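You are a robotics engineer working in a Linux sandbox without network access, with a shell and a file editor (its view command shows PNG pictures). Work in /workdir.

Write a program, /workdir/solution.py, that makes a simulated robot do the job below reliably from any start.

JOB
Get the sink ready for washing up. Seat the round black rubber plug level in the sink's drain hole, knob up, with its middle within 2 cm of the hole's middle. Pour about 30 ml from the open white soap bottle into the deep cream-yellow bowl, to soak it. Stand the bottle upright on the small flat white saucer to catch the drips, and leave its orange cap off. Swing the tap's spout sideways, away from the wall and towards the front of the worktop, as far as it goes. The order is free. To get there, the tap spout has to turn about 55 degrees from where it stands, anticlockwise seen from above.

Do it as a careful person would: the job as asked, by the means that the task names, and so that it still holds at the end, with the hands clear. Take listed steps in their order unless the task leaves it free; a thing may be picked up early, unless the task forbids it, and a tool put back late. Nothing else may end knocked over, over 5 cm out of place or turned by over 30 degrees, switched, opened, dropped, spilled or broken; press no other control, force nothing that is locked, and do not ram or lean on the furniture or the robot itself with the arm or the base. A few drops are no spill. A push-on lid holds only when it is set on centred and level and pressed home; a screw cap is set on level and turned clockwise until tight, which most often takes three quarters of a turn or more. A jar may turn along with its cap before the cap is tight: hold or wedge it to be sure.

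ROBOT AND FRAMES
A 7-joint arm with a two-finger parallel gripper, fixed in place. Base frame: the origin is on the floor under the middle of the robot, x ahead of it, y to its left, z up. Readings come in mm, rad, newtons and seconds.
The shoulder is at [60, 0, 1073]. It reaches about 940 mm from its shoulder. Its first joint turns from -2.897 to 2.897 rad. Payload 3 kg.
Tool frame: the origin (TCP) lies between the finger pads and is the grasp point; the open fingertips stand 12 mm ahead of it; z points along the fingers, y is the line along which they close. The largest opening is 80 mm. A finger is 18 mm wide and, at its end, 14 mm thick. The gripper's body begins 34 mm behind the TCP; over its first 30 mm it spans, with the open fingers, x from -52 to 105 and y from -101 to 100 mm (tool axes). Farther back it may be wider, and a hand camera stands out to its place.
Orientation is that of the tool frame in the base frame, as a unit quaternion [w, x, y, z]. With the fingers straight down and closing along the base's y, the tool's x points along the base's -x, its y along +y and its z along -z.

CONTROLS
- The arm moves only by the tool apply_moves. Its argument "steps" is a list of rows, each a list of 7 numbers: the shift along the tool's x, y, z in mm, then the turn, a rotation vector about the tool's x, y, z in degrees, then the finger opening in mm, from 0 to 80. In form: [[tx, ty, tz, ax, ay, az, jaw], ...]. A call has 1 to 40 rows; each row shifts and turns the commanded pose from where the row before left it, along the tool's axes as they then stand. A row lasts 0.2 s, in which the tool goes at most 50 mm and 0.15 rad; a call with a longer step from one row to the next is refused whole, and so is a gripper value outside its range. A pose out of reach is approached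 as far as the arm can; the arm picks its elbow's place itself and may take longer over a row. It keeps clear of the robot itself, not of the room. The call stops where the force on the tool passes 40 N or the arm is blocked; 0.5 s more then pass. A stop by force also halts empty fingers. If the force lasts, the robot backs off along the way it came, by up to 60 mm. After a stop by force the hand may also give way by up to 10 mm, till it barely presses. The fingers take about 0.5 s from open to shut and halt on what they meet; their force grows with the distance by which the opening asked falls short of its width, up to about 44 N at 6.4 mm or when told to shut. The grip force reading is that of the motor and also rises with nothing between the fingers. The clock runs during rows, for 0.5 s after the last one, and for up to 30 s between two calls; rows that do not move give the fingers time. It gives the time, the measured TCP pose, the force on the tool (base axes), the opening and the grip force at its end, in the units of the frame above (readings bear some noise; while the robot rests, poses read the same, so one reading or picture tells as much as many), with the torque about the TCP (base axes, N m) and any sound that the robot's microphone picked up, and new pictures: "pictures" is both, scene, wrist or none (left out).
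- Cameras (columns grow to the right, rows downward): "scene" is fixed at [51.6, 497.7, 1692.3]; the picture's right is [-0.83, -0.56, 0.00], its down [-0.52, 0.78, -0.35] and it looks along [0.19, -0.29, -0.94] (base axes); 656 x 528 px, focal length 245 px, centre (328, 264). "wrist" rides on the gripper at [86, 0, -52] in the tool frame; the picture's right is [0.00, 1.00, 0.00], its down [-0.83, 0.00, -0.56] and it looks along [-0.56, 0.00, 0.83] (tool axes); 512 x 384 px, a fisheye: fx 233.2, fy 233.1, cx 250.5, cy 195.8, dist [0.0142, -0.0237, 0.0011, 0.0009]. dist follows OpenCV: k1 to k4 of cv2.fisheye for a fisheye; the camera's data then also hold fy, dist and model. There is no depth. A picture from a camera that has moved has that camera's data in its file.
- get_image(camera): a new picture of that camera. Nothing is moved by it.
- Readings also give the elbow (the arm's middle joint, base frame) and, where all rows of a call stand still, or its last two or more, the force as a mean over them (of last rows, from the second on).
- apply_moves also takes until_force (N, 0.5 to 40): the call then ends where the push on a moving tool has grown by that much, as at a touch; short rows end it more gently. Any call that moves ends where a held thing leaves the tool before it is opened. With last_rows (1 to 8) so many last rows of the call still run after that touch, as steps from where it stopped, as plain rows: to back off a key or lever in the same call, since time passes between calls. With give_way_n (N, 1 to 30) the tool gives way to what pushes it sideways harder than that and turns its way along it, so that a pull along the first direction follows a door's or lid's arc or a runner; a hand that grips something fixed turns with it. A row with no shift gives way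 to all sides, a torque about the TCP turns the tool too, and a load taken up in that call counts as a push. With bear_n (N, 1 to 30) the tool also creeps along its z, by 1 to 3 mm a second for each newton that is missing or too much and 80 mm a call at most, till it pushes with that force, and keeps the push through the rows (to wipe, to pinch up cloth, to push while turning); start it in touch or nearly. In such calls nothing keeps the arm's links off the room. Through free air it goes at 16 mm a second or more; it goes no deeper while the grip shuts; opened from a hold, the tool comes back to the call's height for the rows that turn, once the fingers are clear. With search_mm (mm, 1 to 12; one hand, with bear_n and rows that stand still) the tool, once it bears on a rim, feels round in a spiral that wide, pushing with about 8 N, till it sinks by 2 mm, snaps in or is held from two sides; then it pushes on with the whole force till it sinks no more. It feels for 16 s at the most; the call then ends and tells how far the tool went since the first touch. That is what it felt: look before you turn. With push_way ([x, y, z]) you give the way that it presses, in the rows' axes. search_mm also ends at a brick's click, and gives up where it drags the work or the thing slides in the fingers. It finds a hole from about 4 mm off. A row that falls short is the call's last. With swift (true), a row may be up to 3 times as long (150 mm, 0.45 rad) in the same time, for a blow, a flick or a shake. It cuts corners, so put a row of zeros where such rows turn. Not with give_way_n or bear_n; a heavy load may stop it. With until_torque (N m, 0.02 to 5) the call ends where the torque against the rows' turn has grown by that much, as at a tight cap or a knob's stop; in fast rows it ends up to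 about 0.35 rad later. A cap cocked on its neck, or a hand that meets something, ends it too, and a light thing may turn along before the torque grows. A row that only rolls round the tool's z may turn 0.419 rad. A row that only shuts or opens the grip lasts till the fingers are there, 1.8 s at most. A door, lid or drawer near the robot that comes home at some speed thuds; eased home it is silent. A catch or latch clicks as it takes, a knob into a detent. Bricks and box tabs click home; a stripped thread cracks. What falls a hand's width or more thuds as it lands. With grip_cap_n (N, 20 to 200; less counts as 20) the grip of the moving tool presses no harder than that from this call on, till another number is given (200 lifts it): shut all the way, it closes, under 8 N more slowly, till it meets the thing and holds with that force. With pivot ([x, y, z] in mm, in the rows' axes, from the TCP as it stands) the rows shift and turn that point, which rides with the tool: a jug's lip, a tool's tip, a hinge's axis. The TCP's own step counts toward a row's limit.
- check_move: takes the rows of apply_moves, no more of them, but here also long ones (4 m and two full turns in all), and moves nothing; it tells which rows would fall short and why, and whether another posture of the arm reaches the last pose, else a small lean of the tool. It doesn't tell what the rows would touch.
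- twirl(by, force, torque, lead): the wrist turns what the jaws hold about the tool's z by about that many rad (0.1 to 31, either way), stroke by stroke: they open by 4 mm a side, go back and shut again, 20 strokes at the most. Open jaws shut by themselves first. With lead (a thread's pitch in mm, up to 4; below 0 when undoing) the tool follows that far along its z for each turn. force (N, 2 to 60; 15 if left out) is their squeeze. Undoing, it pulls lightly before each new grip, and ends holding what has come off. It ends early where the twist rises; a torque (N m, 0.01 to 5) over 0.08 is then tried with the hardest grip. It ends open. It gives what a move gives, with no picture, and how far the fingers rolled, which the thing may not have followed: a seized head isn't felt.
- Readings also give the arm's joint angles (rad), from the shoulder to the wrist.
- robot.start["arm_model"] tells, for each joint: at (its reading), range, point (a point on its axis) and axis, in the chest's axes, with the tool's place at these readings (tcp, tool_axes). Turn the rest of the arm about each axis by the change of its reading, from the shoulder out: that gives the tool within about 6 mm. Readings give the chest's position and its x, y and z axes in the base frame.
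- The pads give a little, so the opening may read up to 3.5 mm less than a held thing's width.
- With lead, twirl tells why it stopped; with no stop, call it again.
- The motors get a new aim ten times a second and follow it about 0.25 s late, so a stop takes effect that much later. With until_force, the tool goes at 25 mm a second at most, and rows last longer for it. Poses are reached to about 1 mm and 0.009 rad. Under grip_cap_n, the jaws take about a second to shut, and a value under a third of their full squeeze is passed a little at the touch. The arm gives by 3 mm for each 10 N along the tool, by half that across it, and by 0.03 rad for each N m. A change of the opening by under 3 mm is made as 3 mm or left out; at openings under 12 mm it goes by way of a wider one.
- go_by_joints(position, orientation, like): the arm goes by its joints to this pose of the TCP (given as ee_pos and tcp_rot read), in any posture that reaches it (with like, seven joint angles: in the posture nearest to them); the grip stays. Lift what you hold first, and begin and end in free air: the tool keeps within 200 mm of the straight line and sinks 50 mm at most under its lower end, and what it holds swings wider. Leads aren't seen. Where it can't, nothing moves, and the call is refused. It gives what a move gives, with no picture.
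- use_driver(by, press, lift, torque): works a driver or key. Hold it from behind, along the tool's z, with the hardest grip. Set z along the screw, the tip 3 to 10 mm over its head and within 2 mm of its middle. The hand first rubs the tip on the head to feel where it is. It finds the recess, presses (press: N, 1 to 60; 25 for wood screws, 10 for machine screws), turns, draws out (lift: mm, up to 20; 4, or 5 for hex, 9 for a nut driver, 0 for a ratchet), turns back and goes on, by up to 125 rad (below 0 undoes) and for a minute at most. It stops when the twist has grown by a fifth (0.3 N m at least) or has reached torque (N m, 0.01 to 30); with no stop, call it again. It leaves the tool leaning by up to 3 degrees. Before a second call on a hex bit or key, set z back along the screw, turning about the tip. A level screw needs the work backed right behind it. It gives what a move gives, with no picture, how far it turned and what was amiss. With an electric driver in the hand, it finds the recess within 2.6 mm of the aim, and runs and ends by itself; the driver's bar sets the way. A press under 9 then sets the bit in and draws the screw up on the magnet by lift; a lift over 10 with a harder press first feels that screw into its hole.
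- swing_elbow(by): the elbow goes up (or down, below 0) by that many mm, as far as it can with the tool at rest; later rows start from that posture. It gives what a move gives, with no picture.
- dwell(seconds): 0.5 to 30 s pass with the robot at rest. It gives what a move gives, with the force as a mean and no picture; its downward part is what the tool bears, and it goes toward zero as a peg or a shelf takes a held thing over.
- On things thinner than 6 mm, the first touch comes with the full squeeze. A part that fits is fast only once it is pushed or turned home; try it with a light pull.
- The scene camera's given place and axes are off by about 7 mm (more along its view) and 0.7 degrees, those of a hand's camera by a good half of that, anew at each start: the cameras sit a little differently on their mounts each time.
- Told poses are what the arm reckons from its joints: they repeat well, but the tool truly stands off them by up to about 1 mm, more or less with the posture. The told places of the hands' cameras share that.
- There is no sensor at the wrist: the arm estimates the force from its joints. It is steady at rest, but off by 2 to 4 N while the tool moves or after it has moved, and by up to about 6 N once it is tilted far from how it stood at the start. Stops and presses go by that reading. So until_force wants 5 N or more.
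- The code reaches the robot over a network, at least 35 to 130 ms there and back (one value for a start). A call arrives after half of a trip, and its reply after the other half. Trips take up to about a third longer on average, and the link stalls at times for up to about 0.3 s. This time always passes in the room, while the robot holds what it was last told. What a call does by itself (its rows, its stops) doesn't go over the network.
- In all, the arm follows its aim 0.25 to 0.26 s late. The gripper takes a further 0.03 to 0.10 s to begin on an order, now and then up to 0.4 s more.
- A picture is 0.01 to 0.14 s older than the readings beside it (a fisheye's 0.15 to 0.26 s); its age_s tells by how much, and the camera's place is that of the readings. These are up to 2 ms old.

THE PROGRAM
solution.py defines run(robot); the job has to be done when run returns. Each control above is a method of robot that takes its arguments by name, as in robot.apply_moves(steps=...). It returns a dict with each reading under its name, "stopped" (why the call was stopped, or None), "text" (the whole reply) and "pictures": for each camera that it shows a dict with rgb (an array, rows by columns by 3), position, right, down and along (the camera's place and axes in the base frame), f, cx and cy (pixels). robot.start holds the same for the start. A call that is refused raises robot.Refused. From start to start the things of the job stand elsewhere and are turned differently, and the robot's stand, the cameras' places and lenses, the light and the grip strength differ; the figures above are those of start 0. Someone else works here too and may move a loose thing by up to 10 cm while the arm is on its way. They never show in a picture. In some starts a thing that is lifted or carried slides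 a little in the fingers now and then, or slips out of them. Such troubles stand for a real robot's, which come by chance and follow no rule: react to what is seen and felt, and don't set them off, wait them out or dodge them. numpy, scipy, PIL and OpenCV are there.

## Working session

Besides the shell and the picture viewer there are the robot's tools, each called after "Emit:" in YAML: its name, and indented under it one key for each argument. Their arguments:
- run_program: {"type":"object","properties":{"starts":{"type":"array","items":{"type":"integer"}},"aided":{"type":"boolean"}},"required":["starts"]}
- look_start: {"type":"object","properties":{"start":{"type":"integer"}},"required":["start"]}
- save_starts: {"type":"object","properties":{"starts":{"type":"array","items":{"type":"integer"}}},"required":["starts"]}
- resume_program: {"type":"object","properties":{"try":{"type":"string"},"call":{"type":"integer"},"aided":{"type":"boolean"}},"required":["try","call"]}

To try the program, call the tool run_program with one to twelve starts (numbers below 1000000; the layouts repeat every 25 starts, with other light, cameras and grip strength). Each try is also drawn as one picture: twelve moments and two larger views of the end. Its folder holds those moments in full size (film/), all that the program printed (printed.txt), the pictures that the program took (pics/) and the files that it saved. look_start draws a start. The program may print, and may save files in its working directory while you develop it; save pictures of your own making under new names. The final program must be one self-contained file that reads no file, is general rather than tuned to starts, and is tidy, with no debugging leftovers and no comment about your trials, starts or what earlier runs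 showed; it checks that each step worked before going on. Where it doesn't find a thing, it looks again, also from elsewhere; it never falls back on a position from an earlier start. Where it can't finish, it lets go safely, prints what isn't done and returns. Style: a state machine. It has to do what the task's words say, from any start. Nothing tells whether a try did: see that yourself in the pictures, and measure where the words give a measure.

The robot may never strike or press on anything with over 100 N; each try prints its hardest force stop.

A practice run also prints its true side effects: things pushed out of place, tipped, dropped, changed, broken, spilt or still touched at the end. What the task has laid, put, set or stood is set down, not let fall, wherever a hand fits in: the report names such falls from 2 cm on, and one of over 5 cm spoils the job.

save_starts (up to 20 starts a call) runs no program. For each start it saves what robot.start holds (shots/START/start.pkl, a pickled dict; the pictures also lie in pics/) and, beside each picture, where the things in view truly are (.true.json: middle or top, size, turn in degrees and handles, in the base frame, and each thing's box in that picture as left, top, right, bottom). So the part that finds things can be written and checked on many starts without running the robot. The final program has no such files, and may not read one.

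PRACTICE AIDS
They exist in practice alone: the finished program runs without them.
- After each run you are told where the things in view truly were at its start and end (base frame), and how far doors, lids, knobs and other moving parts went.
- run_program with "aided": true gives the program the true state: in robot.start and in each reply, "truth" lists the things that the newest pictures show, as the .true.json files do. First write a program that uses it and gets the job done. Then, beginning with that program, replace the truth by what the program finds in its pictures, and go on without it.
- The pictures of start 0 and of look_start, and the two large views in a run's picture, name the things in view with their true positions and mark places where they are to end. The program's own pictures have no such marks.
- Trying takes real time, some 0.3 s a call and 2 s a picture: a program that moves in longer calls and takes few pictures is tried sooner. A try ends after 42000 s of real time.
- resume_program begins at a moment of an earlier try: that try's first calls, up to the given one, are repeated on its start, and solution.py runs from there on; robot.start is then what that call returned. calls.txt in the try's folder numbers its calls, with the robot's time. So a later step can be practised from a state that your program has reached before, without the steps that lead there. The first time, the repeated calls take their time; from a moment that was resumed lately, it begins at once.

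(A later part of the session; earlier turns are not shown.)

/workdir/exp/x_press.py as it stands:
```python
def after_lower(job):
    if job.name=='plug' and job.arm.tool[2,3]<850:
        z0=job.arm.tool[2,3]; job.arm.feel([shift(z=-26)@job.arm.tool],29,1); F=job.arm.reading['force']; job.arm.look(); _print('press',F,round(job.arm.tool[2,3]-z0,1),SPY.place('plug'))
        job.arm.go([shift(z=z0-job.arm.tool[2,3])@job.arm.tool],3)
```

```bash
cd /workdir && cat tools/b.sh && wc -l src/*.py exp/dev.py exp/x_press.py && cat src/a_head.py src/b_geom.py
```

```text
#!/bin/sh
cd /workdir; python - "$@" <<'P'
import sys
parts=[open('src/%s.py'%f).read().strip('\n') for f in ('a_head','b_geom','c_plan','d_see','e_arm','f_job')]+[open(f).read().strip('\n') for f in sys.argv[1:]]
open('solution.py','w').write('\n\n\n'.join(parts)+'\n')
P
python -m py_compile solution.py
   40 src/a_head.py
   91 src/b_geom.py
  313 src/c_plan.py
  303 src/d_see.py
  111 src/e_arm.py
  469 src/f_job.py
   72 exp/dev.py
    4 exp/x_press.py
 1403 total
"""Gets the sink ready for washing up: soap into the bowl, bottle onto the saucer, plug in, spout round.

All places are in the sink's frame, which is found in the pictures: its origin lies on the floor under the
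drain, x points to the wall, y away from the drainer and z up. Lengths are in mm and poses are 4 x 4 matrices.
The pose of a loose thing is that of the middle of its foot; a grip is the tool's pose in the thing's frame.
"""
from collections import namedtuple

import cv2
import numpy as np
from numpy.linalg import inv, norm
from scipy.optimize import least_squares
from scipy.spatial.transform import Rotation

X, Y, Z = np.eye(3)

# The kitchen.
WORKTOP, PLATE, BASIN_FLOOR, PLUG_SEAT = 900.0, 902.0, 749.0, 763.0
FRONT, WALL = -250.0, 355.0
PLATE_X, PLATE_Y = (-202.0, 229.5), (-592.6, 205.8)
TAP = np.array([175.0, -176.0, 0.0])
SPOUT = [((0, 0, 1104.5), (167, 0, 1114), 10.9), ((168, 0, 1098), (191, 0, 992), 7.8)]  # At heading 0 from the tap.
SPOUT_BACK, SPOUT_FRONT = 105.0, 190.0
LEVER = [((175, -176, 930), (130, -215, 988), 22), ((130, -215, 998), (88, -251, 1003), 10),
         ((88, -251, 1003), (60, -274, 975), 10)]
CUPBOARDS = [((-25, -520, 1510), (400, 440, 2000)), ((-150, -1700, 1500), (400, -1000, 2000))]
KETTLE = ((221.0, -865.0, WORKTOP), 105, 250)
POST = np.array([(-162.0, 160.0, 740.0), (-162.0, 160.0, 1800.0)])  # On the robot's table, in the base frame.

# The loose things, as stacks of (radius, height).
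OUTLINES = {'bottle': [(30, 128), (20, 188)], 'bowl': [(70, 59)], 'saucer': [(62, 10)],
            'plug': [(32, 9), (11, 27)], 'cap': [(19, 16)]}
MOUTH_HEIGHT, MOUTH_RADIUS = 188.0, 14.0
SAUCER_FLOOR = 8.0


class Setback(Exception):
    """A step did not go as planned."""


# ---------------------------------------------------------------------------------------------- geometry

def pose(rotation, position):
    """Poses from rotation matrices and positions."""
    rotation, position = np.asarray(rotation, float), np.asarray(position, float)
    result = np.tile(np.eye(4), np.broadcast_shapes(rotation.shape[:-2], position.shape[:-1]) + (1, 1))
    result[..., :3, :3], result[..., :3, 3] = rotation, position
    return result


def vectors(x, y, z):
    return np.stack(np.broadcast_arrays(x, y, z), -1).astype(float)


def shift(x=0.0, y=0.0, z=0.0):
    return pose(np.eye(3), vectors(x, y, z))


def rotation_by(rotvec):
    rotvec = np.asarray(rotvec, float)
    return Rotation.from_rotvec(rotvec.reshape(-1, 3)).as_matrix().reshape(rotvec.shape + (3,))


def rotvec_of(poses):
    return Rotation.from_matrix(poses[..., :3, :3].reshape(-1, 3, 3)).as_rotvec().reshape(poses.shape[:-2] + (3,))


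def turn(axis, degrees):
    return pose(rotation_by(np.multiply.outer(np.radians(degrees), axis)), np.zeros(3))


def lean(tilt, roll=0.0):
    """The fingers lean from straight down towards x; the camera trails at roll 0 and leads at roll 180."""
    return turn(Y, 180 - np.asarray(tilt)) @ turn(Z, roll)


def upright(place, heading=0.0):
    return pose(np.eye(3), place) @ turn(Z, heading)


def place_of(poses):
    return poses[..., :3, 3]


def heading_of(one):
    return np.degrees(np.arctan2(one[1, 0], one[0, 0]))


def transform(poses, points):
    return points @ poses[..., :3, :3].swapaxes(-1, -2) + poses[..., None, :3, 3]


def combinations(*choices):
    return [grid.ravel() for grid in np.meshgrid(*choices, indexing='ij')]


def stack(keys):
    """Routes [..., key, 4, 4] from a list of their key poses."""
    return np.stack(np.broadcast_arrays(*keys), -3)


def interpolate(keys, step, angle, carried=np.eye(4)):
    """Fills routes with poses so that a frame carried along goes at most step mm and angle degrees at a time."""
    filled = []
    for k in range(1, keys.shape[-3]):
        a, b = keys[..., k - 1, :, :], keys[..., k, :, :]
        way, rotvec = place_of(b) - place_of(a), rotvec_of(inv(a) @ b)
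        swing = norm(np.cross(rotvec, place_of(carried)), axis=-1)
        count = np.maximum((norm(way, axis=-1) + swing) / step, np.degrees(norm(rotvec, axis=-1)) / angle)
        count = max(1, int(np.ceil(count.max())))
        filled += [pose(a[..., :3, :3] @ rotation_by(rotvec * part), place_of(a) + way * part) @ carried
                   for part in np.arange(1, count + 1) / count]
    return stack(filled)


def rod_distance(points, a, b, radius):
    a, way = np.asarray(a, float), np.subtract(b, a)
    along = np.clip((points - a) @ way / (way @ way), 0, 1)
    return norm(points - a - along[..., None] * way, axis=-1) - radius


def outside(excess):
    """Signed distance to a box, from how far a point exceeds it in each direction."""
    return norm(np.maximum(excess, 0), axis=-1) + np.minimum(excess.max(-1), 0)


def drum_distance(points, foot, radius, height):
    off = points - foot
    return outside(np.stack([np.hypot(off[..., 0], off[..., 1]) - radius, off[..., 2] - height], -1))
```

```bash
cd /workdir && cat src/c_plan.py
```

```text
# ---------------------------------------------------------------------------------------------- planning

class Room:
    """What stands where, and how far points are from it. The spout and the bottle may be anywhere until seen."""

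    def __init__(self, mast):
        self.frame = np.eye(4)
        self.things = {}
        self.spout = None
        self.mast = pose(np.eye(3), mast)
        self.mounts = {'wrist': np.eye(4), 'scene': np.eye(4)}

    def distance(self, points, without=None, slack=0.0):
        """Distances to the nearest obstacle; slack is added to those from the worktop and the basin."""
        height = points[..., 2]
        inside = 60 - outside(np.abs(points[..., :2] - (5, 0)) - (85, 90))
        basin = np.minimum(outside(np.stack([inside, height - PLATE], -1)), height - BASIN_FLOOR)
        worktop = outside(np.stack([FRONT - points[..., 0], height - PLATE], -1))
        rods = LEVER + [(TAP + 900 * Z, TAP + 975 * Z, 24), (TAP + 975 * Z, TAP + 1095 * Z, 16),
                        (*transform(inv(self.frame), POST), 35)]
        if without != 'spout':
            headings = np.linspace(SPOUT_BACK, SPOUT_FRONT, 5) if self.spout is None else [self.spout]
            rods += [(*transform(upright(TAP, heading), np.array([a, b])), radius + 4)
                     for heading in headings for a, b, radius in SPOUT]
        boxes = CUPBOARDS + ([] if 'bottle' in self.things else [((FRONT, -1000, 0), (WALL, -180, 1100))])
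        distances = [np.maximum(worktop, basin) + slack, WALL - points[..., 0], drum_distance(points, *KETTLE),
                     norm(points - place_of(inv(self.frame) @ self.mast), axis=-1) - 50]
        distances += [outside(np.maximum(low - points, points - high)) for low, high in boxes]
        distances += [rod_distance(points, *rod) for rod in rods]
        distances += [drum_distance(points, place, *drum) for name, place in self.things.items()
                      for drum in OUTLINES[name] if name != without]
        return np.min(distances, 0)

    def hand_gap(self, tools, name):
        """The room that the hand alone has, apart from the worktop and the thing named."""
        balls = hand_balls(OPENING[name])
        return (self.distance(transform(tools, balls[:, :3]), name, np.inf) - balls[:, 3]).min(-1)


def hand_balls(jaw):
    """Balls (x, y, z, radius) that fill the hand, its camera and its fingers."""
    palm = [(0, y, z, r) for y in np.linspace(-82, 82, 7) for z, r in ((-53, 20), (-76, 24))]
    flange = [(0, 0, -118, 44), (0, -42, -126, 34), (-14, -68, -120, 24), (14, -68, -120, 24), (0, 75, -106, 14)]
    flange += [(0, 0, z, 48) for z in (-150, -185, -220, -255)]
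    box = [(-37, y, z, 17) for y in (-12, 12) for z in (-61, -82)]
    camera = [(91, 0, -69, 21), (62, 0, -84, 12), (42, 0, -95, 12)]
    fingers = [(0, side * (jaw / 2 + out), z, r) for side in (-1, 1)
               for out, z, r in ((7, 2, 9), (8, -12, 10), (14, -28, 13))]
    return np.array(palm + flange + box + camera + fingers, float)


LOAD_BALLS = {'bottle': np.array([(0, 0, z, r) for z, r in ((32, 24), (65, 24), (100, 24), (135, 20), (172, 11))], float),
              'plug': np.array([(20 * np.cos(a), 20 * np.sin(a), 12, 8) for a in np.arange(6) * np.pi / 3])}
FINGER_BALLS = len(hand_balls(0)) - 6
LEAST_GAP = 2.0
Grasp = namedtuple('Grasp', 'heading grip hover cost')


class Planner:
    """Rates many moves at once by how well they keep off the room and off the joints' ends."""

    EFFORT = np.array([2, 2, 2, 1.5, 0.8, 0.8, 0.5]) * 0.15

    def __init__(self, start, room):
        self.room = room
        self.random = np.random.default_rng(0)
        model = start['arm_model']
        self.chest = pose(np.transpose(start['chest axes']), start['chest position'])
        self.rest, (self.low, self.high) = np.array(model['at']), np.transpose(model['range'])
        self.points, self.axes = np.array(model['point']), np.array(model['axis'])
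        self.axes /= norm(self.axes, axis=1, keepdims=True)
        self.rest_tool = pose(Rotation.from_matrix(np.transpose(model['tool_axes'])).as_matrix(), model['tcp'])
        p, a = self.points, self.axes
        balls = [(2, p[1] + t * (p[2] - p[1]), 62) for t in (0.4, 0.7, 1)]
        balls += [(3, p[3] + t * a[3], 60) for t in (-55, 0, 55)]
        balls += [(4, p[4] - back * a[4] + aside * a[5], r) for back, aside, r in (
            (330, 0, 60), (280, 0, 60), (225, 0, 60), (180, 50, 45), (130, 82, 35), (90, 88, 35), (50, 92, 35),
            (0, 82, 50), (0, 35, 52), (0, -5, 52))]
        self.ball_links, self.ball_places, self.ball_radii = (np.array(column) for column in zip(*balls))

    def links(self, q):
        link, links = inv(self.room.frame) @ self.chest, []
        for point, axis, angle in zip(self.points, self.axes, (q - self.rest).T):
            rotation = rotation_by(angle[:, None] * axis)
            link = link @ pose(rotation, point - rotation @ point)
            links.append(link)
        return stack(links)

    def tool(self, q):
        return self.links(q)[:, 6] @ self.rest_tool

    def solve(self, goals, q, rounds):
        """The postures next to q that reach the goals, and which of them do."""
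        for left in range(rounds, -1, -1):
            links = self.links(q)
            tool = links[:, 6] @ self.rest_tool
            miss = np.hstack([(place_of(goals) - place_of(tool)) / 300,
                              rotvec_of(goals[..., :3, :3] @ tool[:, :3, :3].swapaxes(1, 2))])
            size = norm(miss, axis=1)
            if not left:
                return q, size < 0.01
            axes = np.einsum('njab,jb->nja', links[..., :3, :3], self.axes)
            points = np.einsum('njab,jb->nja', links[..., :3, :3], self.points) + place_of(links)
            slopes = np.concatenate([np.cross(axes, place_of(tool)[:, None] - points) / 300, axes], 2)
            miss *= np.minimum(1, 0.5 / (size + 1e-9))[:, None]
            change = slopes @ np.linalg.solve(slopes.swapaxes(1, 2) @ slopes + 2e-3 * np.eye(6), miss[..., None])
            q = np.clip(q + change[..., 0], self.low, self.high)

    def postures(self, goals, count):
        """Up to count postures for each goal, with the numbers of their goals."""
        which = np.repeat(np.arange(len(goals)), count)
        middle, span = (self.low + self.high) / 2, (self.high - self.low) / 2
        seeds = middle + span * self.random.uniform(-1, 1, (len(which), 7)) * (0.5, 0.4, 0.4, 0.5, 0.8, 0.7, 0.9)
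        q, reached = self.solve(goals[which], seeds, 30)
        return q[reached], which[reached]

    def balls(self, q, jaw):
        links = self.links(q)
        arm, hand = links[:, self.ball_links], hand_balls(jaw)
        arm = np.einsum('nbij,bj->nbi', arm[..., :3, :3], self.ball_places) + place_of(arm)
        centres = np.hstack([arm, transform(links[:, 6] @ self.rest_tool, hand[:, :3])])
        return centres, np.r_[self.ball_radii, hand[:, 3]]

    def gaps(self, q, jaw, name=None, load=None):
        """The room left to each ball and joint. The thing named is no obstacle, and is carried at the poses load."""
        centres, radii = self.balls(q, jaw)
        if load is not None:
            centres = np.hstack([centres, transform(load, LOAD_BALLS[name][:, :3])])
            radii = np.r_[radii, LOAD_BALLS[name][:, 3]]
        slack = 25.0 * (np.arange(len(radii)) >= len(self.ball_radii) + FINGER_BALLS) if name else 0.0
        return np.hstack([self.room.distance(centres, name, slack) - radii,
                          100 * (np.minimum(q - self.low, self.high - q) - 0.04)])

    def follow(self, q, paths, jaw, name=None, grips=None):
        """The cost of taking the tool along paths, and the postures at their ends."""
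        q, effort = q.copy(), np.zeros(len(q))
        least = self.gaps(q, jaw, name, None if grips is None else self.tool(q) @ inv(grips))
        least = np.maximum(least, 2 * LEAST_GAP)
        for goals in paths.swapaxes(0, 1):
            on = least.min(1) > LEAST_GAP
            if not on.any():
                break
            new, reached = self.solve(goals[on], q[on], 3)
            gaps = self.gaps(new, jaw, name, None if grips is None else goals[on] @ inv(grips[on]))
            least[on] = np.minimum(least[on], gaps * reached[:, None])
            effort[on] += norm((new - q[on]) * self.EFFORT, axis=1)
            q[on] = new
        return risk(least) + effort, q

    def detour(self, q, goal, jaw, least_spread):
        """Postures that lead from q to goal, by the best of many ways through one posture in between."""
        spread = np.linspace(least_spread, 0.8, 150)[:, None] * self.random.normal(size=(150, 7))
        vias = np.clip((q + goal) / 2 + spread, self.low + 0.2, self.high - 0.2)
        part = np.linspace(0, 1, 12)[1:, None, None]
        ways = np.concatenate([q + part * (vias - q), vias + part * (goal - vias)])
        gaps = self.gaps(ways.reshape(-1, 7), jaw)
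        cost = risk(gaps, 25).reshape(ways.shape[:2]).mean(0) + risk(gaps).reshape(ways.shape[:2]).max(0)
        cost += norm((vias - q) * self.EFFORT, axis=1) + norm((goal - vias) * self.EFFORT, axis=1)
        if not np.isfinite(cost.min()):
            raise Setback('no free way for the arm')
        corners = [q, vias[cost.argmin()], goal] if spread[cost.argmin()].any() else [q, goal]
        stops = []
        for a, b in zip(corners, corners[1:]):
            count = int(np.abs((b - a) * self.EFFORT).max() / 0.2) + 1
            stops += list(np.linspace(a, b, count + 1)[1:])
        return np.array(stops)

    def carry(self, q, grips, name, routes, release):
        """Costs [posture, route] of taking a held thing along routes, and the postures at their first keys."""
        shape = len(q), len(routes)
        q, grips = np.repeat(q, shape[1], 0), np.repeat(grips, shape[1], 0)
        routes = np.tile(routes, (shape[0], 1, 1, 1))
        jaw = HELD_WIDTH[name]
        there = interpolate(lead_in(self.tool(q) @ inv(grips), routes[:, 0]), 45, 18, grips)
        cost, first = self.follow(q, there, jaw, name, grips)
        on = np.isfinite(cost)
        if on.any():
            more, q = self.follow(first[on], interpolate(routes[on], 35, 18, grips[on]), jaw, name, grips[on])
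            if release:
                end = routes[on, -1] @ grips[on]
                away = interpolate(stack([end, end @ shift(z=-WITHDRAWAL)]), 50, 18)
                more += self.follow(q, away, OPENING[name], name)[0]
            cost[on] += more
        return cost.reshape(shape), first.reshape(shape + (7,))

    def pick(self, now, name, grips, tasks):
        """The heading, grip and posture for taking a thing up so that the tasks (routes, release) can follow."""
        heading, which = combinations(np.arange(-180, 180, 7.5), np.arange(len(grips)))
        grips = grips[which]
        grasps = upright(self.room.things[name], heading) @ grips
        free = np.flatnonzero(self.room.hand_gap(grasps, name) > LEAST_GAP)
        q, which = self.postures(grasps[free], 1200 // (len(free) + 30))
        which = free[which]
        if len(q):
            backwards = approach(name, grasps[which])[:, [-1, -1, 1, 0]]
            cost, hover = self.follow(q, interpolate(backwards, 30, 18), OPENING[name], name)
            cost += norm((hover - now) * self.EFFORT, axis=1)
            source = cheapest(cost, which, 1, 30)
            q, cost = q[source], cost[source]
        for routes, release in tasks:
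            if not len(q):
                break
            more, first = self.carry(q, grips[which[source]], name, routes, release)
            more = (cost[:, None] + more).ravel()
            best = cheapest(more, np.repeat(source, len(routes)), 2, 16)
            q, cost, source = first.reshape(-1, 7)[best], more[best], source[best // len(routes)]
        if not len(q):
            return None
        return Grasp(heading[which[source[0]]], grips[which[source[0]]], hover[source[0]], cost[0])


def risk(gaps, reach=8):
    each = np.exp(-np.maximum(gaps, 0) / reach)
    return np.where(gaps.min(1) > LEAST_GAP, 20 * each.max(1) + 4 * each.sum(1), np.inf)


def cheapest(costs, groups, each, count):
    """The numbers of the lowest finite costs, with only so many from each group."""
    chosen, taken = [], {}
    for index in np.argsort(costs)[:np.isfinite(costs).sum()]:
        taken[groups[index]] = taken.get(groups[index], 0) + 1
        if taken[groups[index]] <= each:
            chosen.append(index)
    return np.array(chosen[:count], int)


# ---------------------------------------------------------------------------------------------- grips and routes

HEADINGS = np.arange(-180.0, 180.0, 15.0)
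OPENING = {'bottle': 80.0, 'plug': 44.0}
HELD_WIDTH = {'bottle': 60.0, 'plug': 20.0}
APPROACH_KEYS = 5
WITHDRAWAL = 110.0
SET_DOWN = 12.0  # The last stretch down is felt.
CARRY_HEIGHTS = (978.0, 1030.0)


def grips_at(height, tilts, rolls):
    return shift(z=height) @ lean(*combinations(tilts, rolls))


WORKING_GRIPS = {'bottle': grips_at(110, [70], [180]), 'plug': grips_at(24, [0, 10, 20], [0, 180])}
FREEING_GRIPS = {'bottle': grips_at(177, [10, 25, 40, 55], [0, 180]), 'plug': grips_at(25, [25, 35, 45, 55], [0, 180])}


def approach(name, grasps):
    """Key poses of the tool from a hover to the grasp."""
    far = grasps @ shift(z=-125)
    return stack([shift(z=90 if name == 'bottle' else 30) @ far, far, grasps @ shift(z=-85),
                  grasps @ shift(z=-55), grasps])


def lead_in(start, goal):
    """Key poses of a held thing that rises to the goal's height before it goes across."""
    rise = np.maximum(place_of(goal)[..., 2] - place_of(start)[..., 2], 0)
    return stack([start, shift(z=rise) @ start, goal])


def put_routes(place, heights):
    heading, height = combinations(HEADINGS, heights)
    return stack([upright(vectors(place[0], place[1], height), heading), upright(place + SET_DOWN * Z, heading)])


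def drain_routes():
    heading, x, height = combinations(HEADINGS, [-110, -65], [925, 975])
    return stack([upright(vectors(x, -240, height), heading), upright(vectors(x, -20, 925), heading),
                  upright(vectors(x / 2, 0, 850), heading), upright((0, 0, PLUG_SEAT + 45), heading),
                  upright((0, 0, PLUG_SEAT + SET_DOWN), heading)])


def free_routes(room, name):
    """Routes to near spots on the drainer where the working grip has room."""
    spots = vectors(*combinations(np.arange(-130, 61, 24), np.arange(-540, -225, 24), [PLATE]))
    beside = room.distance(spots + 8 * Z, name, np.inf) - OUTLINES[name][0][0]
    grasps = upright(spots[:, None, None], HEADINGS[::2, None]) @ WORKING_GRIPS[name]
    worth = np.minimum(room.hand_gap(grasps, name).max((1, 2)), 35) + np.minimum(beside, 30)
    worth -= 0.1 * norm(spots - room.things[name], axis=1)
    cells = [tuple(cell) for cell in spots // 72]
    best = cheapest(np.where(beside > 12, -worth, np.inf), cells, 1, 4)
    return np.concatenate([put_routes(spots[k], (PLATE + 13,) + CARRY_HEIGHTS) for k in best])


def pouring_pose(bowl, heading, side, tilt, foot=CARRY_HEIGHTS[0]):
    """The bottle's pose with its lip over the bowl, tilted towards a side of the hand's heading."""
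    slope = np.radians(tilt)
    height = np.maximum(foot + MOUTH_HEIGHT * np.cos(slope) + 16 * np.sin(slope), bowl[2] + 105)
    lip = upright(vectors(bowl[0], bowl[1], height), heading + side) @ shift(x=12)
    return lip @ turn(Y, tilt) @ shift(-MOUTH_RADIUS, 0, -MOUTH_HEIGHT) @ turn(Z, -side)


POUR_HEADINGS, POUR_SIDES, POUR_FEET = combinations(HEADINGS, [-45.0, 45.0], CARRY_HEIGHTS)


def pour_routes(bowl):
    return stack([pouring_pose(bowl, POUR_HEADINGS, POUR_SIDES, 0, POUR_FEET)]
                 + [pouring_pose(bowl, POUR_HEADINGS, POUR_SIDES, tilt) for tilt in range(0, 97, 16)])




def spout_routes(heading):
    """Routes of the tool that comes down astride the spout, swings it to the front and rises; and their grips."""
    grips = shift(x=150, z=1104) @ turn(Z, 180) @ lean(*combinations([0, 15, 30], [0, 180]))
    arc = upright(TAP, np.linspace(heading, SPOUT_FRONT + 2, 7))
    return np.concatenate([[shift(z=80) @ arc[0]], arc, [shift(z=80) @ arc[-1]]]) @ grips[:, None], grips


def lookouts(swerve):
    """For each of three views over the basin, the worktop and the drainer: tool poses that give it, best first."""
    more, slant, aside = combinations([0, 60, 120], [0, 12], [0, -25, 25])
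    return [upright(vectors(-170 - more / 2, -150 - more, 1230), swerve + aside) @ lean(slant),
            upright(vectors(-170 - more / 2, -650 + more, 1200), aside - swerve) @ lean(slant),
            upright(vectors(-30 - more, -400, 1230), 90 + 4 * swerve + aside) @ lean(25 + slant, 180)]
```

```bash
cd /workdir && cat src/d_see.py
```

```text
# ---------------------------------------------------------------------------------------------- pictures

class View:
    """One picture. Its layers are logarithms, so that a step in them doesn't depend on the exposure."""

    def __init__(self, picture, room, tool, balls):
        self.room, self.lens, self.tool = room, picture, tool
        self.name = 'wrist' if picture.get('model') == 'fisheye' else 'scene'
        axes = np.transpose([picture['right'], picture['down'], picture['along']])
        self.told = pose(Rotation.from_matrix(axes).as_matrix(), picture['position'])
        colour = np.log(cv2.GaussianBlur(picture['rgb'].astype(np.float32), (0, 0), 0.7) + 12)
        self.layers = {'light': colour.mean(2), 'warm': colour[..., 0] - colour[..., 2], 'red': colour[..., 0]}
        self.clear = self.unblocked(*balls)
        self.rises = {}

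    @property
    def camera(self):
        return inv(self.room.frame) @ self.told @ self.room.mounts[self.name]

    def unblocked(self, centres, radii):
        """The part of the picture that lies within the lens's circle and that the balls don't hide."""
        rows, columns = self.layers['light'].shape
        u, v = np.meshgrid(np.arange(1.5, columns, 4) - self.lens['cx'], np.arange(1.5, rows, 4) - self.lens['cy'])
        out = np.hypot(u, v) / self.lens['f'] + 1e-9
        angle = out if self.name == 'wrist' else np.arctan(out)
        rays = vectors(u, v, out * self.lens['f'] / np.tan(angle))
        centres = transform(inv(self.camera), centres)
        edge = np.sqrt(np.maximum((centres ** 2).sum(1) - radii ** 2, 1))
        clear = (rays / norm(rays, axis=-1, keepdims=True) @ centres.T < edge).all(-1) & (angle < 1.07)
        return cv2.resize(clear.astype(np.float32), (columns, rows))

    def project(self, points, camera=None):
        x, y, z = np.moveaxis(transform(inv(self.camera if camera is None else camera), points), -1, 0)
        if self.name == 'wrist':
            out = np.hypot(x, y) + 1e-9
            angle = np.minimum(np.arctan2(out, z), 1.5)
            scale = angle * np.polyval([*self.lens['dist'][::-1], 1], angle ** 2) / out
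        else:
            scale = 1 / np.maximum(z, 1e-3)
        return np.stack([self.lens['cx'] + self.lens['f'] * scale * x,
                         self.lens['cy'] + self.lens.get('fy', self.lens['f']) * scale * y], -1)

    def hide(self, points):
        """Leaves out what lies behind a convex thing."""
        cover = np.zeros_like(self.clear)
        cv2.fillConvexPoly(cover, cv2.convexHull(self.project(points).reshape(-1, 2).astype(np.int32)), 1)
        self.clear = self.clear * (1 - cv2.dilate(cover, np.ones((7, 7))))

    def sees(self, pixels):
        return sample(self.clear, pixels) > 0.9

    def rise(self, layer, blur):
        """The direction in which a layer rises, of length 1 at a clear edge and 0 where it is even."""
        if (layer, blur) not in self.rises:
            slope = np.dstack(np.gradient(cv2.GaussianBlur(self.layers[layer], (0, 0), blur))[::-1])
            self.rises[layer, blur] = slope / np.hypot(norm(slope, axis=2, keepdims=True), 0.027 / np.sqrt(blur))
        return self.rises[layer, blur]

    def agreement(self, edges, blur=0.8):
        """For edges (layer, points): how much of them has the layer rising to its right, and how much is in view."""
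        total, seen = [], []
        for layer, points in edges:
            pixels = self.project(points)
            seen.append(self.sees(pixels))
            total.append((sample(self.rise(layer, blur), pixels) * right_of(pixels)).sum(-1) * seen[-1])
        return np.concatenate(total, -1).mean(-1), np.concatenate(seen, -1).mean(-1)

    def snap(self, layer, pixels, reach):
        """The steepest rise within reach of each pixel of an edge: its place, direction and weight."""
        across, offsets = right_of(pixels), np.arange(-reach - 1, reach + 1.1, 0.25)
        line = pixels[:, None] + offsets[:, None] * across[:, None]
        levels = sample(self.layers[layer], line)
        slope = np.maximum(levels[:, 8:] - levels[:, :-8], 0) * np.exp(-(offsets[4:-4] / reach) ** 2 / 2)
        peak = slope.max(1)
        near = np.abs(offsets[4:-4] - offsets[4:-4][slope.argmax(1), None]) < 2
        shares = np.maximum(slope - 0.6 * peak[:, None], 0) * near + 1e-9
        offset = shares @ offsets[4:-4] / shares.sum(1)
        return pixels + offset[:, None] * across, across, self.sees(line).all(1) * peak / (peak + 0.06)


def sample(image, pixels):
    flat = np.clip(pixels, -9, 9999).reshape(-1, 2).astype(np.float32)
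    block = np.pad(flat, ((0, -len(flat) % 1024), (0, 0))).reshape(-1, 1024, 2)
    values = cv2.remap(image, block, None, cv2.INTER_LINEAR)
    return values.reshape((-1,) + image.shape[2:])[:len(flat)].reshape(pixels.shape[:-1] + image.shape[2:])


def right_of(pixels):
    """Unit vectors to the right of a curve in a picture."""
    along = np.gradient(pixels, axis=-2)
    return along[..., ::-1] * (-1, 1) / (norm(along, axis=-1, keepdims=True) + 1e-9)


def fit_edges(curves, spreads, reaches):
    """The parameters, near 0 within their spreads, that lay curves (view, layer, pixels) on edges in their pictures."""
    best = np.zeros(len(spreads))
    for reach in reaches:
        targets, across, weights = map(np.concatenate, zip(*[view.snap(layer, pixels, reach)
                                                             for view, layer, pixels in curves(best)]))

        def misses(values):
            off = ((np.concatenate([pixels for _, _, pixels in curves(values)]) - targets) * across).sum(1)
            return np.r_[weights * np.sign(off) * np.sqrt(np.log1p((off * 4 / reach) ** 2)) * reach / 4, values / spreads]

        best = least_squares(misses, best, x_scale=spreads, max_nfev=12).x
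    return best


def nudge(values):
    """A small change of pose, from three shifts and three turns in degrees."""
    return pose(rotation_by(np.radians(values[3:])), values[:3])


# ---------------------------------------------------------------------------------------------- finding the sink

def sink_guess(views):
    """The sink's frame, in the views' present one, where a steel plate in a wooden worktop fits best; and how well."""
    cell, half = 12.0, 160
    x, y = np.meshgrid(*[np.arange(-half, half + 1) * cell] * 2)
    wood = np.zeros(x.shape, np.float32)
    for view in views:
        pixels = view.project(vectors(x, y, WORKTOP))
        near = norm(vectors(x, y, WORKTOP) - place_of(view.camera), axis=-1) < 2.6 * (view.camera[2, 3] - WORKTOP)
        warm, light = (sample(view.layers[layer], pixels) for layer in ('warm', 'light'))
        wood += np.tanh(np.minimum(6 * (warm - 0.65), 4 * (light - 4.0))) * view.sees(pixels) * near
    wood, best = np.clip(wood, -1, 1), (-np.inf, None)
    x, y = x[60:-60, 60:-60], y[60:-60, 60:-60]
    for heading in np.arange(-180, 180, 2.0):
        out, along, _ = np.moveaxis(transform(turn(Z, -heading), vectors(x, y, 0)), -1, 0)
        plate = np.maximum(np.abs(out - np.mean(PLATE_X)) - np.ptp(PLATE_X) / 2,
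                           np.abs(along - np.mean(PLATE_Y)) - np.ptp(PLATE_Y) / 2)
        pattern = np.where((plate > 0) & (out > FRONT) & (out < WALL), 1.0, -0.35) * (np.abs(plate - 30) < 130)
        fit = cv2.matchTemplate(wood, (pattern / np.abs(pattern).sum()).astype(np.float32), cv2.TM_CCORR)
        places = vectors(*np.meshgrid(*[np.arange(-60, 61) * cell] * 2), 0)
        fit[transform(turn(Z, -heading), places)[..., 0] < -FRONT] = -1
        if fit.max() > best[0]:
            best = fit.max(), upright(places.reshape(-1, 3)[fit.argmax()], heading)
    return best[1], best[0]


def plate_edges():
    corners = vectors(np.take(PLATE_X, [0, 1, 1, 0, 0]), np.take(PLATE_Y, [0, 0, 1, 1, 0]), PLATE - 0.5)
    return [('warm', a + np.linspace(0.06, 0.94, int(norm(b - a) / 12))[:, None] * (b - a))
            for a, b in zip(corners, corners[1:])]


def settle_sink(room, views, reaches):
    """Corrects the sink's frame and the cameras' mounts by the edges of the plate, and tells how well they fit."""
    edges, frame = plate_edges(), room.frame

    def adopt(values):
        room.frame = frame @ upright((*values[:2], 0), values[2])
        room.mounts = {'wrist': nudge(values[3:9]), 'scene': nudge(values[9:])}

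    def curves(values):
        adopt(values)
        return [(view, layer, view.project(points)) for view in views for layer, points in edges]

    adopt(fit_edges(curves, np.r_[30, 30, 3, [4] * 3, [0.4] * 3, [6] * 3, [0.6] * 3], reaches))
    total, seen = np.sum([view.agreement(edges) for view in views], 0)
    return total / (seen + 0.05)


def sight_balls(jaw):
    """Balls in the tool's frame that cover what the hand hides from its own camera."""
    palm = [(2, y, -53, 22) for y in np.linspace(-85, 85, 18)]
    fingers = [(0, side * (jaw / 2 + out), z, r) for side in (-1, 1)
               for out, z, r in ((6, 4, 13), (8, -8, 14), (16, -20, 15), (20, -32, 17), (8, -34, 14))]
    return np.array(palm + fingers, float)


# ---------------------------------------------------------------------------------------------- finding things

# Arcs (layer, radius, height, from, to, points), in degrees anticlockwise from the side that faces the camera.
# The layer rises outwards across an anticlockwise arc and inwards across a clockwise one.
ARCS = {'bottle': [('warm', 16.1, 171.5, -75, 75, 10), ('warm', 18.7, 170.2, 85, -85, 12),
                   ('light', 14.3, 187.5, -170, 170, 12)],
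        'bowl': [('warm', 66.3, 57.3, -175, 175, 36)],
        'saucer': [('warm', 63.0, 20.0, -175, 175, 36)],
        'plug': [('light', 31.5, 1.8, -84, 84, 14), ('light', 31.2, 5.2, 96, 264, 14)],
        'seated plug': [('light', 31.2, 5.2, 80, 280, 20), ('light', 9.6, 26.5, 175, -175, 14)],
        'cap': [('warm', 18.2, 0.5, 80, -80, 8), ('warm', 18.5, 13.0, 260, 100, 8)],
        'drain': [('light', 22.6, 0.0, -175, 175, 24), ('light', 19.0, 0.0, 175, -175, 24),
                  ('light', 41.6, 0.5, -175, 175, 24)],
        'held bottle': [('light', 14.3, 188.0, -175, 175, 30), ('light', 16.0, 188.0, 175, -175, 30),
                        ('warm', 18.7, 170.2, 45, -45, 10)],
        'held plug': [('light', 31.5, 1.8, -80, 80, 30)]}
BOTTLE_FLANKS = [((30.3, 12.0), (30.3, 105.0)), ((30.3, 122.0), (19.2, 158.0))]


def edges_of(name, poses, view):
    """The edges (layer, points) that a thing shows in a view, for each of its poses."""
    x, y, z = np.moveaxis(transform(inv(poses), place_of(view.camera)[None]), -1, 0)

    def points(radius, height, degrees):
        angle = np.arctan2(y, x) + np.radians(degrees)
        return transform(poses, vectors(radius * np.cos(angle), radius * np.sin(angle), height))

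    edges = [(layer, points(radius, height, np.linspace(*span))) for layer, radius, height, *span in ARCS[name]]
    for low, high in BOTTLE_FLANKS if name == 'bottle' else []:
        (radius, height), slope = np.linspace(low, high, 6).T, (high[0] - low[0]) / (high[1] - low[1])
        aside = np.degrees(np.arccos(np.clip((radius + slope * (z - height)) / (np.hypot(x, y) + 1e-6), -1, 1)))
        edges += [('light', points(radius, height, -aside)), ('light', points(radius, height, aside)[..., ::-1, :])]
    return edges


def likeness(name, poses, views, blur=0.8):
    """How well the views show a thing at each pose, from about 0 to 1."""
    total, seen = np.sum([view.agreement(edges_of(name, poses, view), blur) for view in views], 0)
    return total / (seen + 0.2 * np.sqrt(len(views)))


def search(name, views, low, high, step=3.0):
    """The place between two corners where the views show an upright thing best, and how well they do."""
    places = vectors(*combinations(*[np.arange(a, b + 0.1, step) for a, b in zip(low, high)]))
    scores = np.concatenate([likeness(name, upright(part), views)
                             for part in np.array_split(places, len(places) // 4000 + 1)])
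    best = upright(places[scores.argmax()])
    best = refine(name, views, lambda values: best @ shift(*values), [4, 4])
    return place_of(best), likeness(name, best, views)


def refine(name, views, pose_at, spreads, reaches=(4, 2)):
    """The pose, of those that pose_at gives for small parameters, that lays a thing's edges on the pictures."""
    def curves(values):
        return [(view, layer, view.project(points))
                for view in views for layer, points in edges_of(name, pose_at(values), view)]

    return pose_at(fit_edges(curves, np.array(spreads, float), reaches))


def circle(radius, height=0.0, count=48):
    angle = np.linspace(0, 2 * np.pi, count, endpoint=False)
    return vectors(radius * np.cos(angle), radius * np.sin(angle), height)


def held_grip(name, view, grip, spans):
    """How a thing sits in the fingers, and how well that is seen.

    It is sought around a grip, within spans of its shifts ahead, aside and up and of its turn between the pads.
    """
    tool = inv(view.room.frame) @ view.tool

    def pose_at(values):
        ahead, aside, up, pivot = values
        return tool @ turn(Y, pivot) @ inv(grip) @ shift(ahead, aside, up)

    grid = np.array(combinations(*[np.arange(low, high + 0.1, 0.75) for low, high in spans]))
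    best = grid[:, (likeness('held ' + name, pose_at(grid), [view], 2.5) - 0.002 * norm(grid, axis=0)).argmax()]
    spreads = [2 if high > low else 0.2 for low, high in spans]
    seen = refine('held ' + name, [view], lambda values: pose_at(best + values), spreads, (5, 3))
    return inv(seen) @ tool, likeness('held ' + name, seen, [view], 1.5)


def plug_in_drain(views):
    """The pose of the plug at the drain, where it may have tipped, and how well that is seen."""
    def pose_at(values):
        x, y, *tip = values
        return pose(rotation_by(np.radians(vectors(*tip, 0))), vectors(x, y, PLUG_SEAT))

    grid = np.array(combinations(*[np.arange(-18, 18.1, 2)] * 2, *[np.arange(-24, 24.1, 8)] * 2))
    best = grid[:, likeness('seated plug', pose_at(grid), views, 1.5).argmax()]
    seen = refine('seated plug', views, lambda values: pose_at(best + values), [2, 2, 5, 5])
    return seen, likeness('seated plug', seen, views)


def spout_heading(views):
    """The heading at which the views show the spout best, as a dark rod, and how well they do."""
    headings = np.arange(SPOUT_BACK - 10, SPOUT_FRONT + 10, 0.5)

    def edges(view):
        for a, b, radius in SPOUT:
            axis = transform(upright(TAP, headings), np.linspace(a, b, 17)[4:-1])
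            aside = np.cross(np.gradient(axis, axis=1), axis - place_of(view.camera))
            aside *= radius / norm(aside, axis=-1, keepdims=True)
            yield from [('light', axis - aside), ('light', (axis + aside)[:, ::-1])]

    total, seen = np.sum([view.agreement(edges(view), 1.2) for view in views], 0)
    scores = total / (seen + 0.2)
    return headings[scores.argmax()], scores.max()


# ---------------------------------------------------------------------------------------------- watching the soap

def neck_warmth(view, bottle, side):
    """How warm in colour the low side of the tilted bottle's neck is; it drops as the blue soap runs in."""
    angle, height = combinations(np.radians(side + np.arange(-24, 25, 6)), np.arange(166, 185, 2))
    wall = transform(bottle, vectors(MOUTH_RADIUS * np.cos(angle), MOUTH_RADIUS * np.sin(angle), height))
    return np.percentile(sample(view.layers['warm'], view.project(wall)), 15)


def soap_in_bowl(view, bowl):
    """The soap in the bowl in ml, from the radius of the strongest ring that is darker and bluer inside."""
    radii = np.arange(12, 58, 0.5)
    pixels = view.project(bowl + 14 * Z + radii[:, None, None] * circle(1, count=72))
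    red, warm, seen = sample(view.layers['red'], pixels), sample(view.layers['warm'], pixels), view.sees(pixels)
    radii, seen = radii[2:-2], seen[4:] & seen[:-4]
    steps = np.clip(np.minimum(red[4:] - red[:-4], 2 * (warm[4:] - warm[:-4])), 0, 1)
    steps = (steps * seen).sum(1) / (seen.sum(1) + 6)
    if steps.max() < 0.14:
        return 0.0
    shares = np.maximum(steps - 0.6 * steps.max(), 0) * (np.abs(radii - radii[steps.argmax()]) < 3)
    return max(2.6 * (np.average(radii, weights=shares) - 28.6), 1.0)
```

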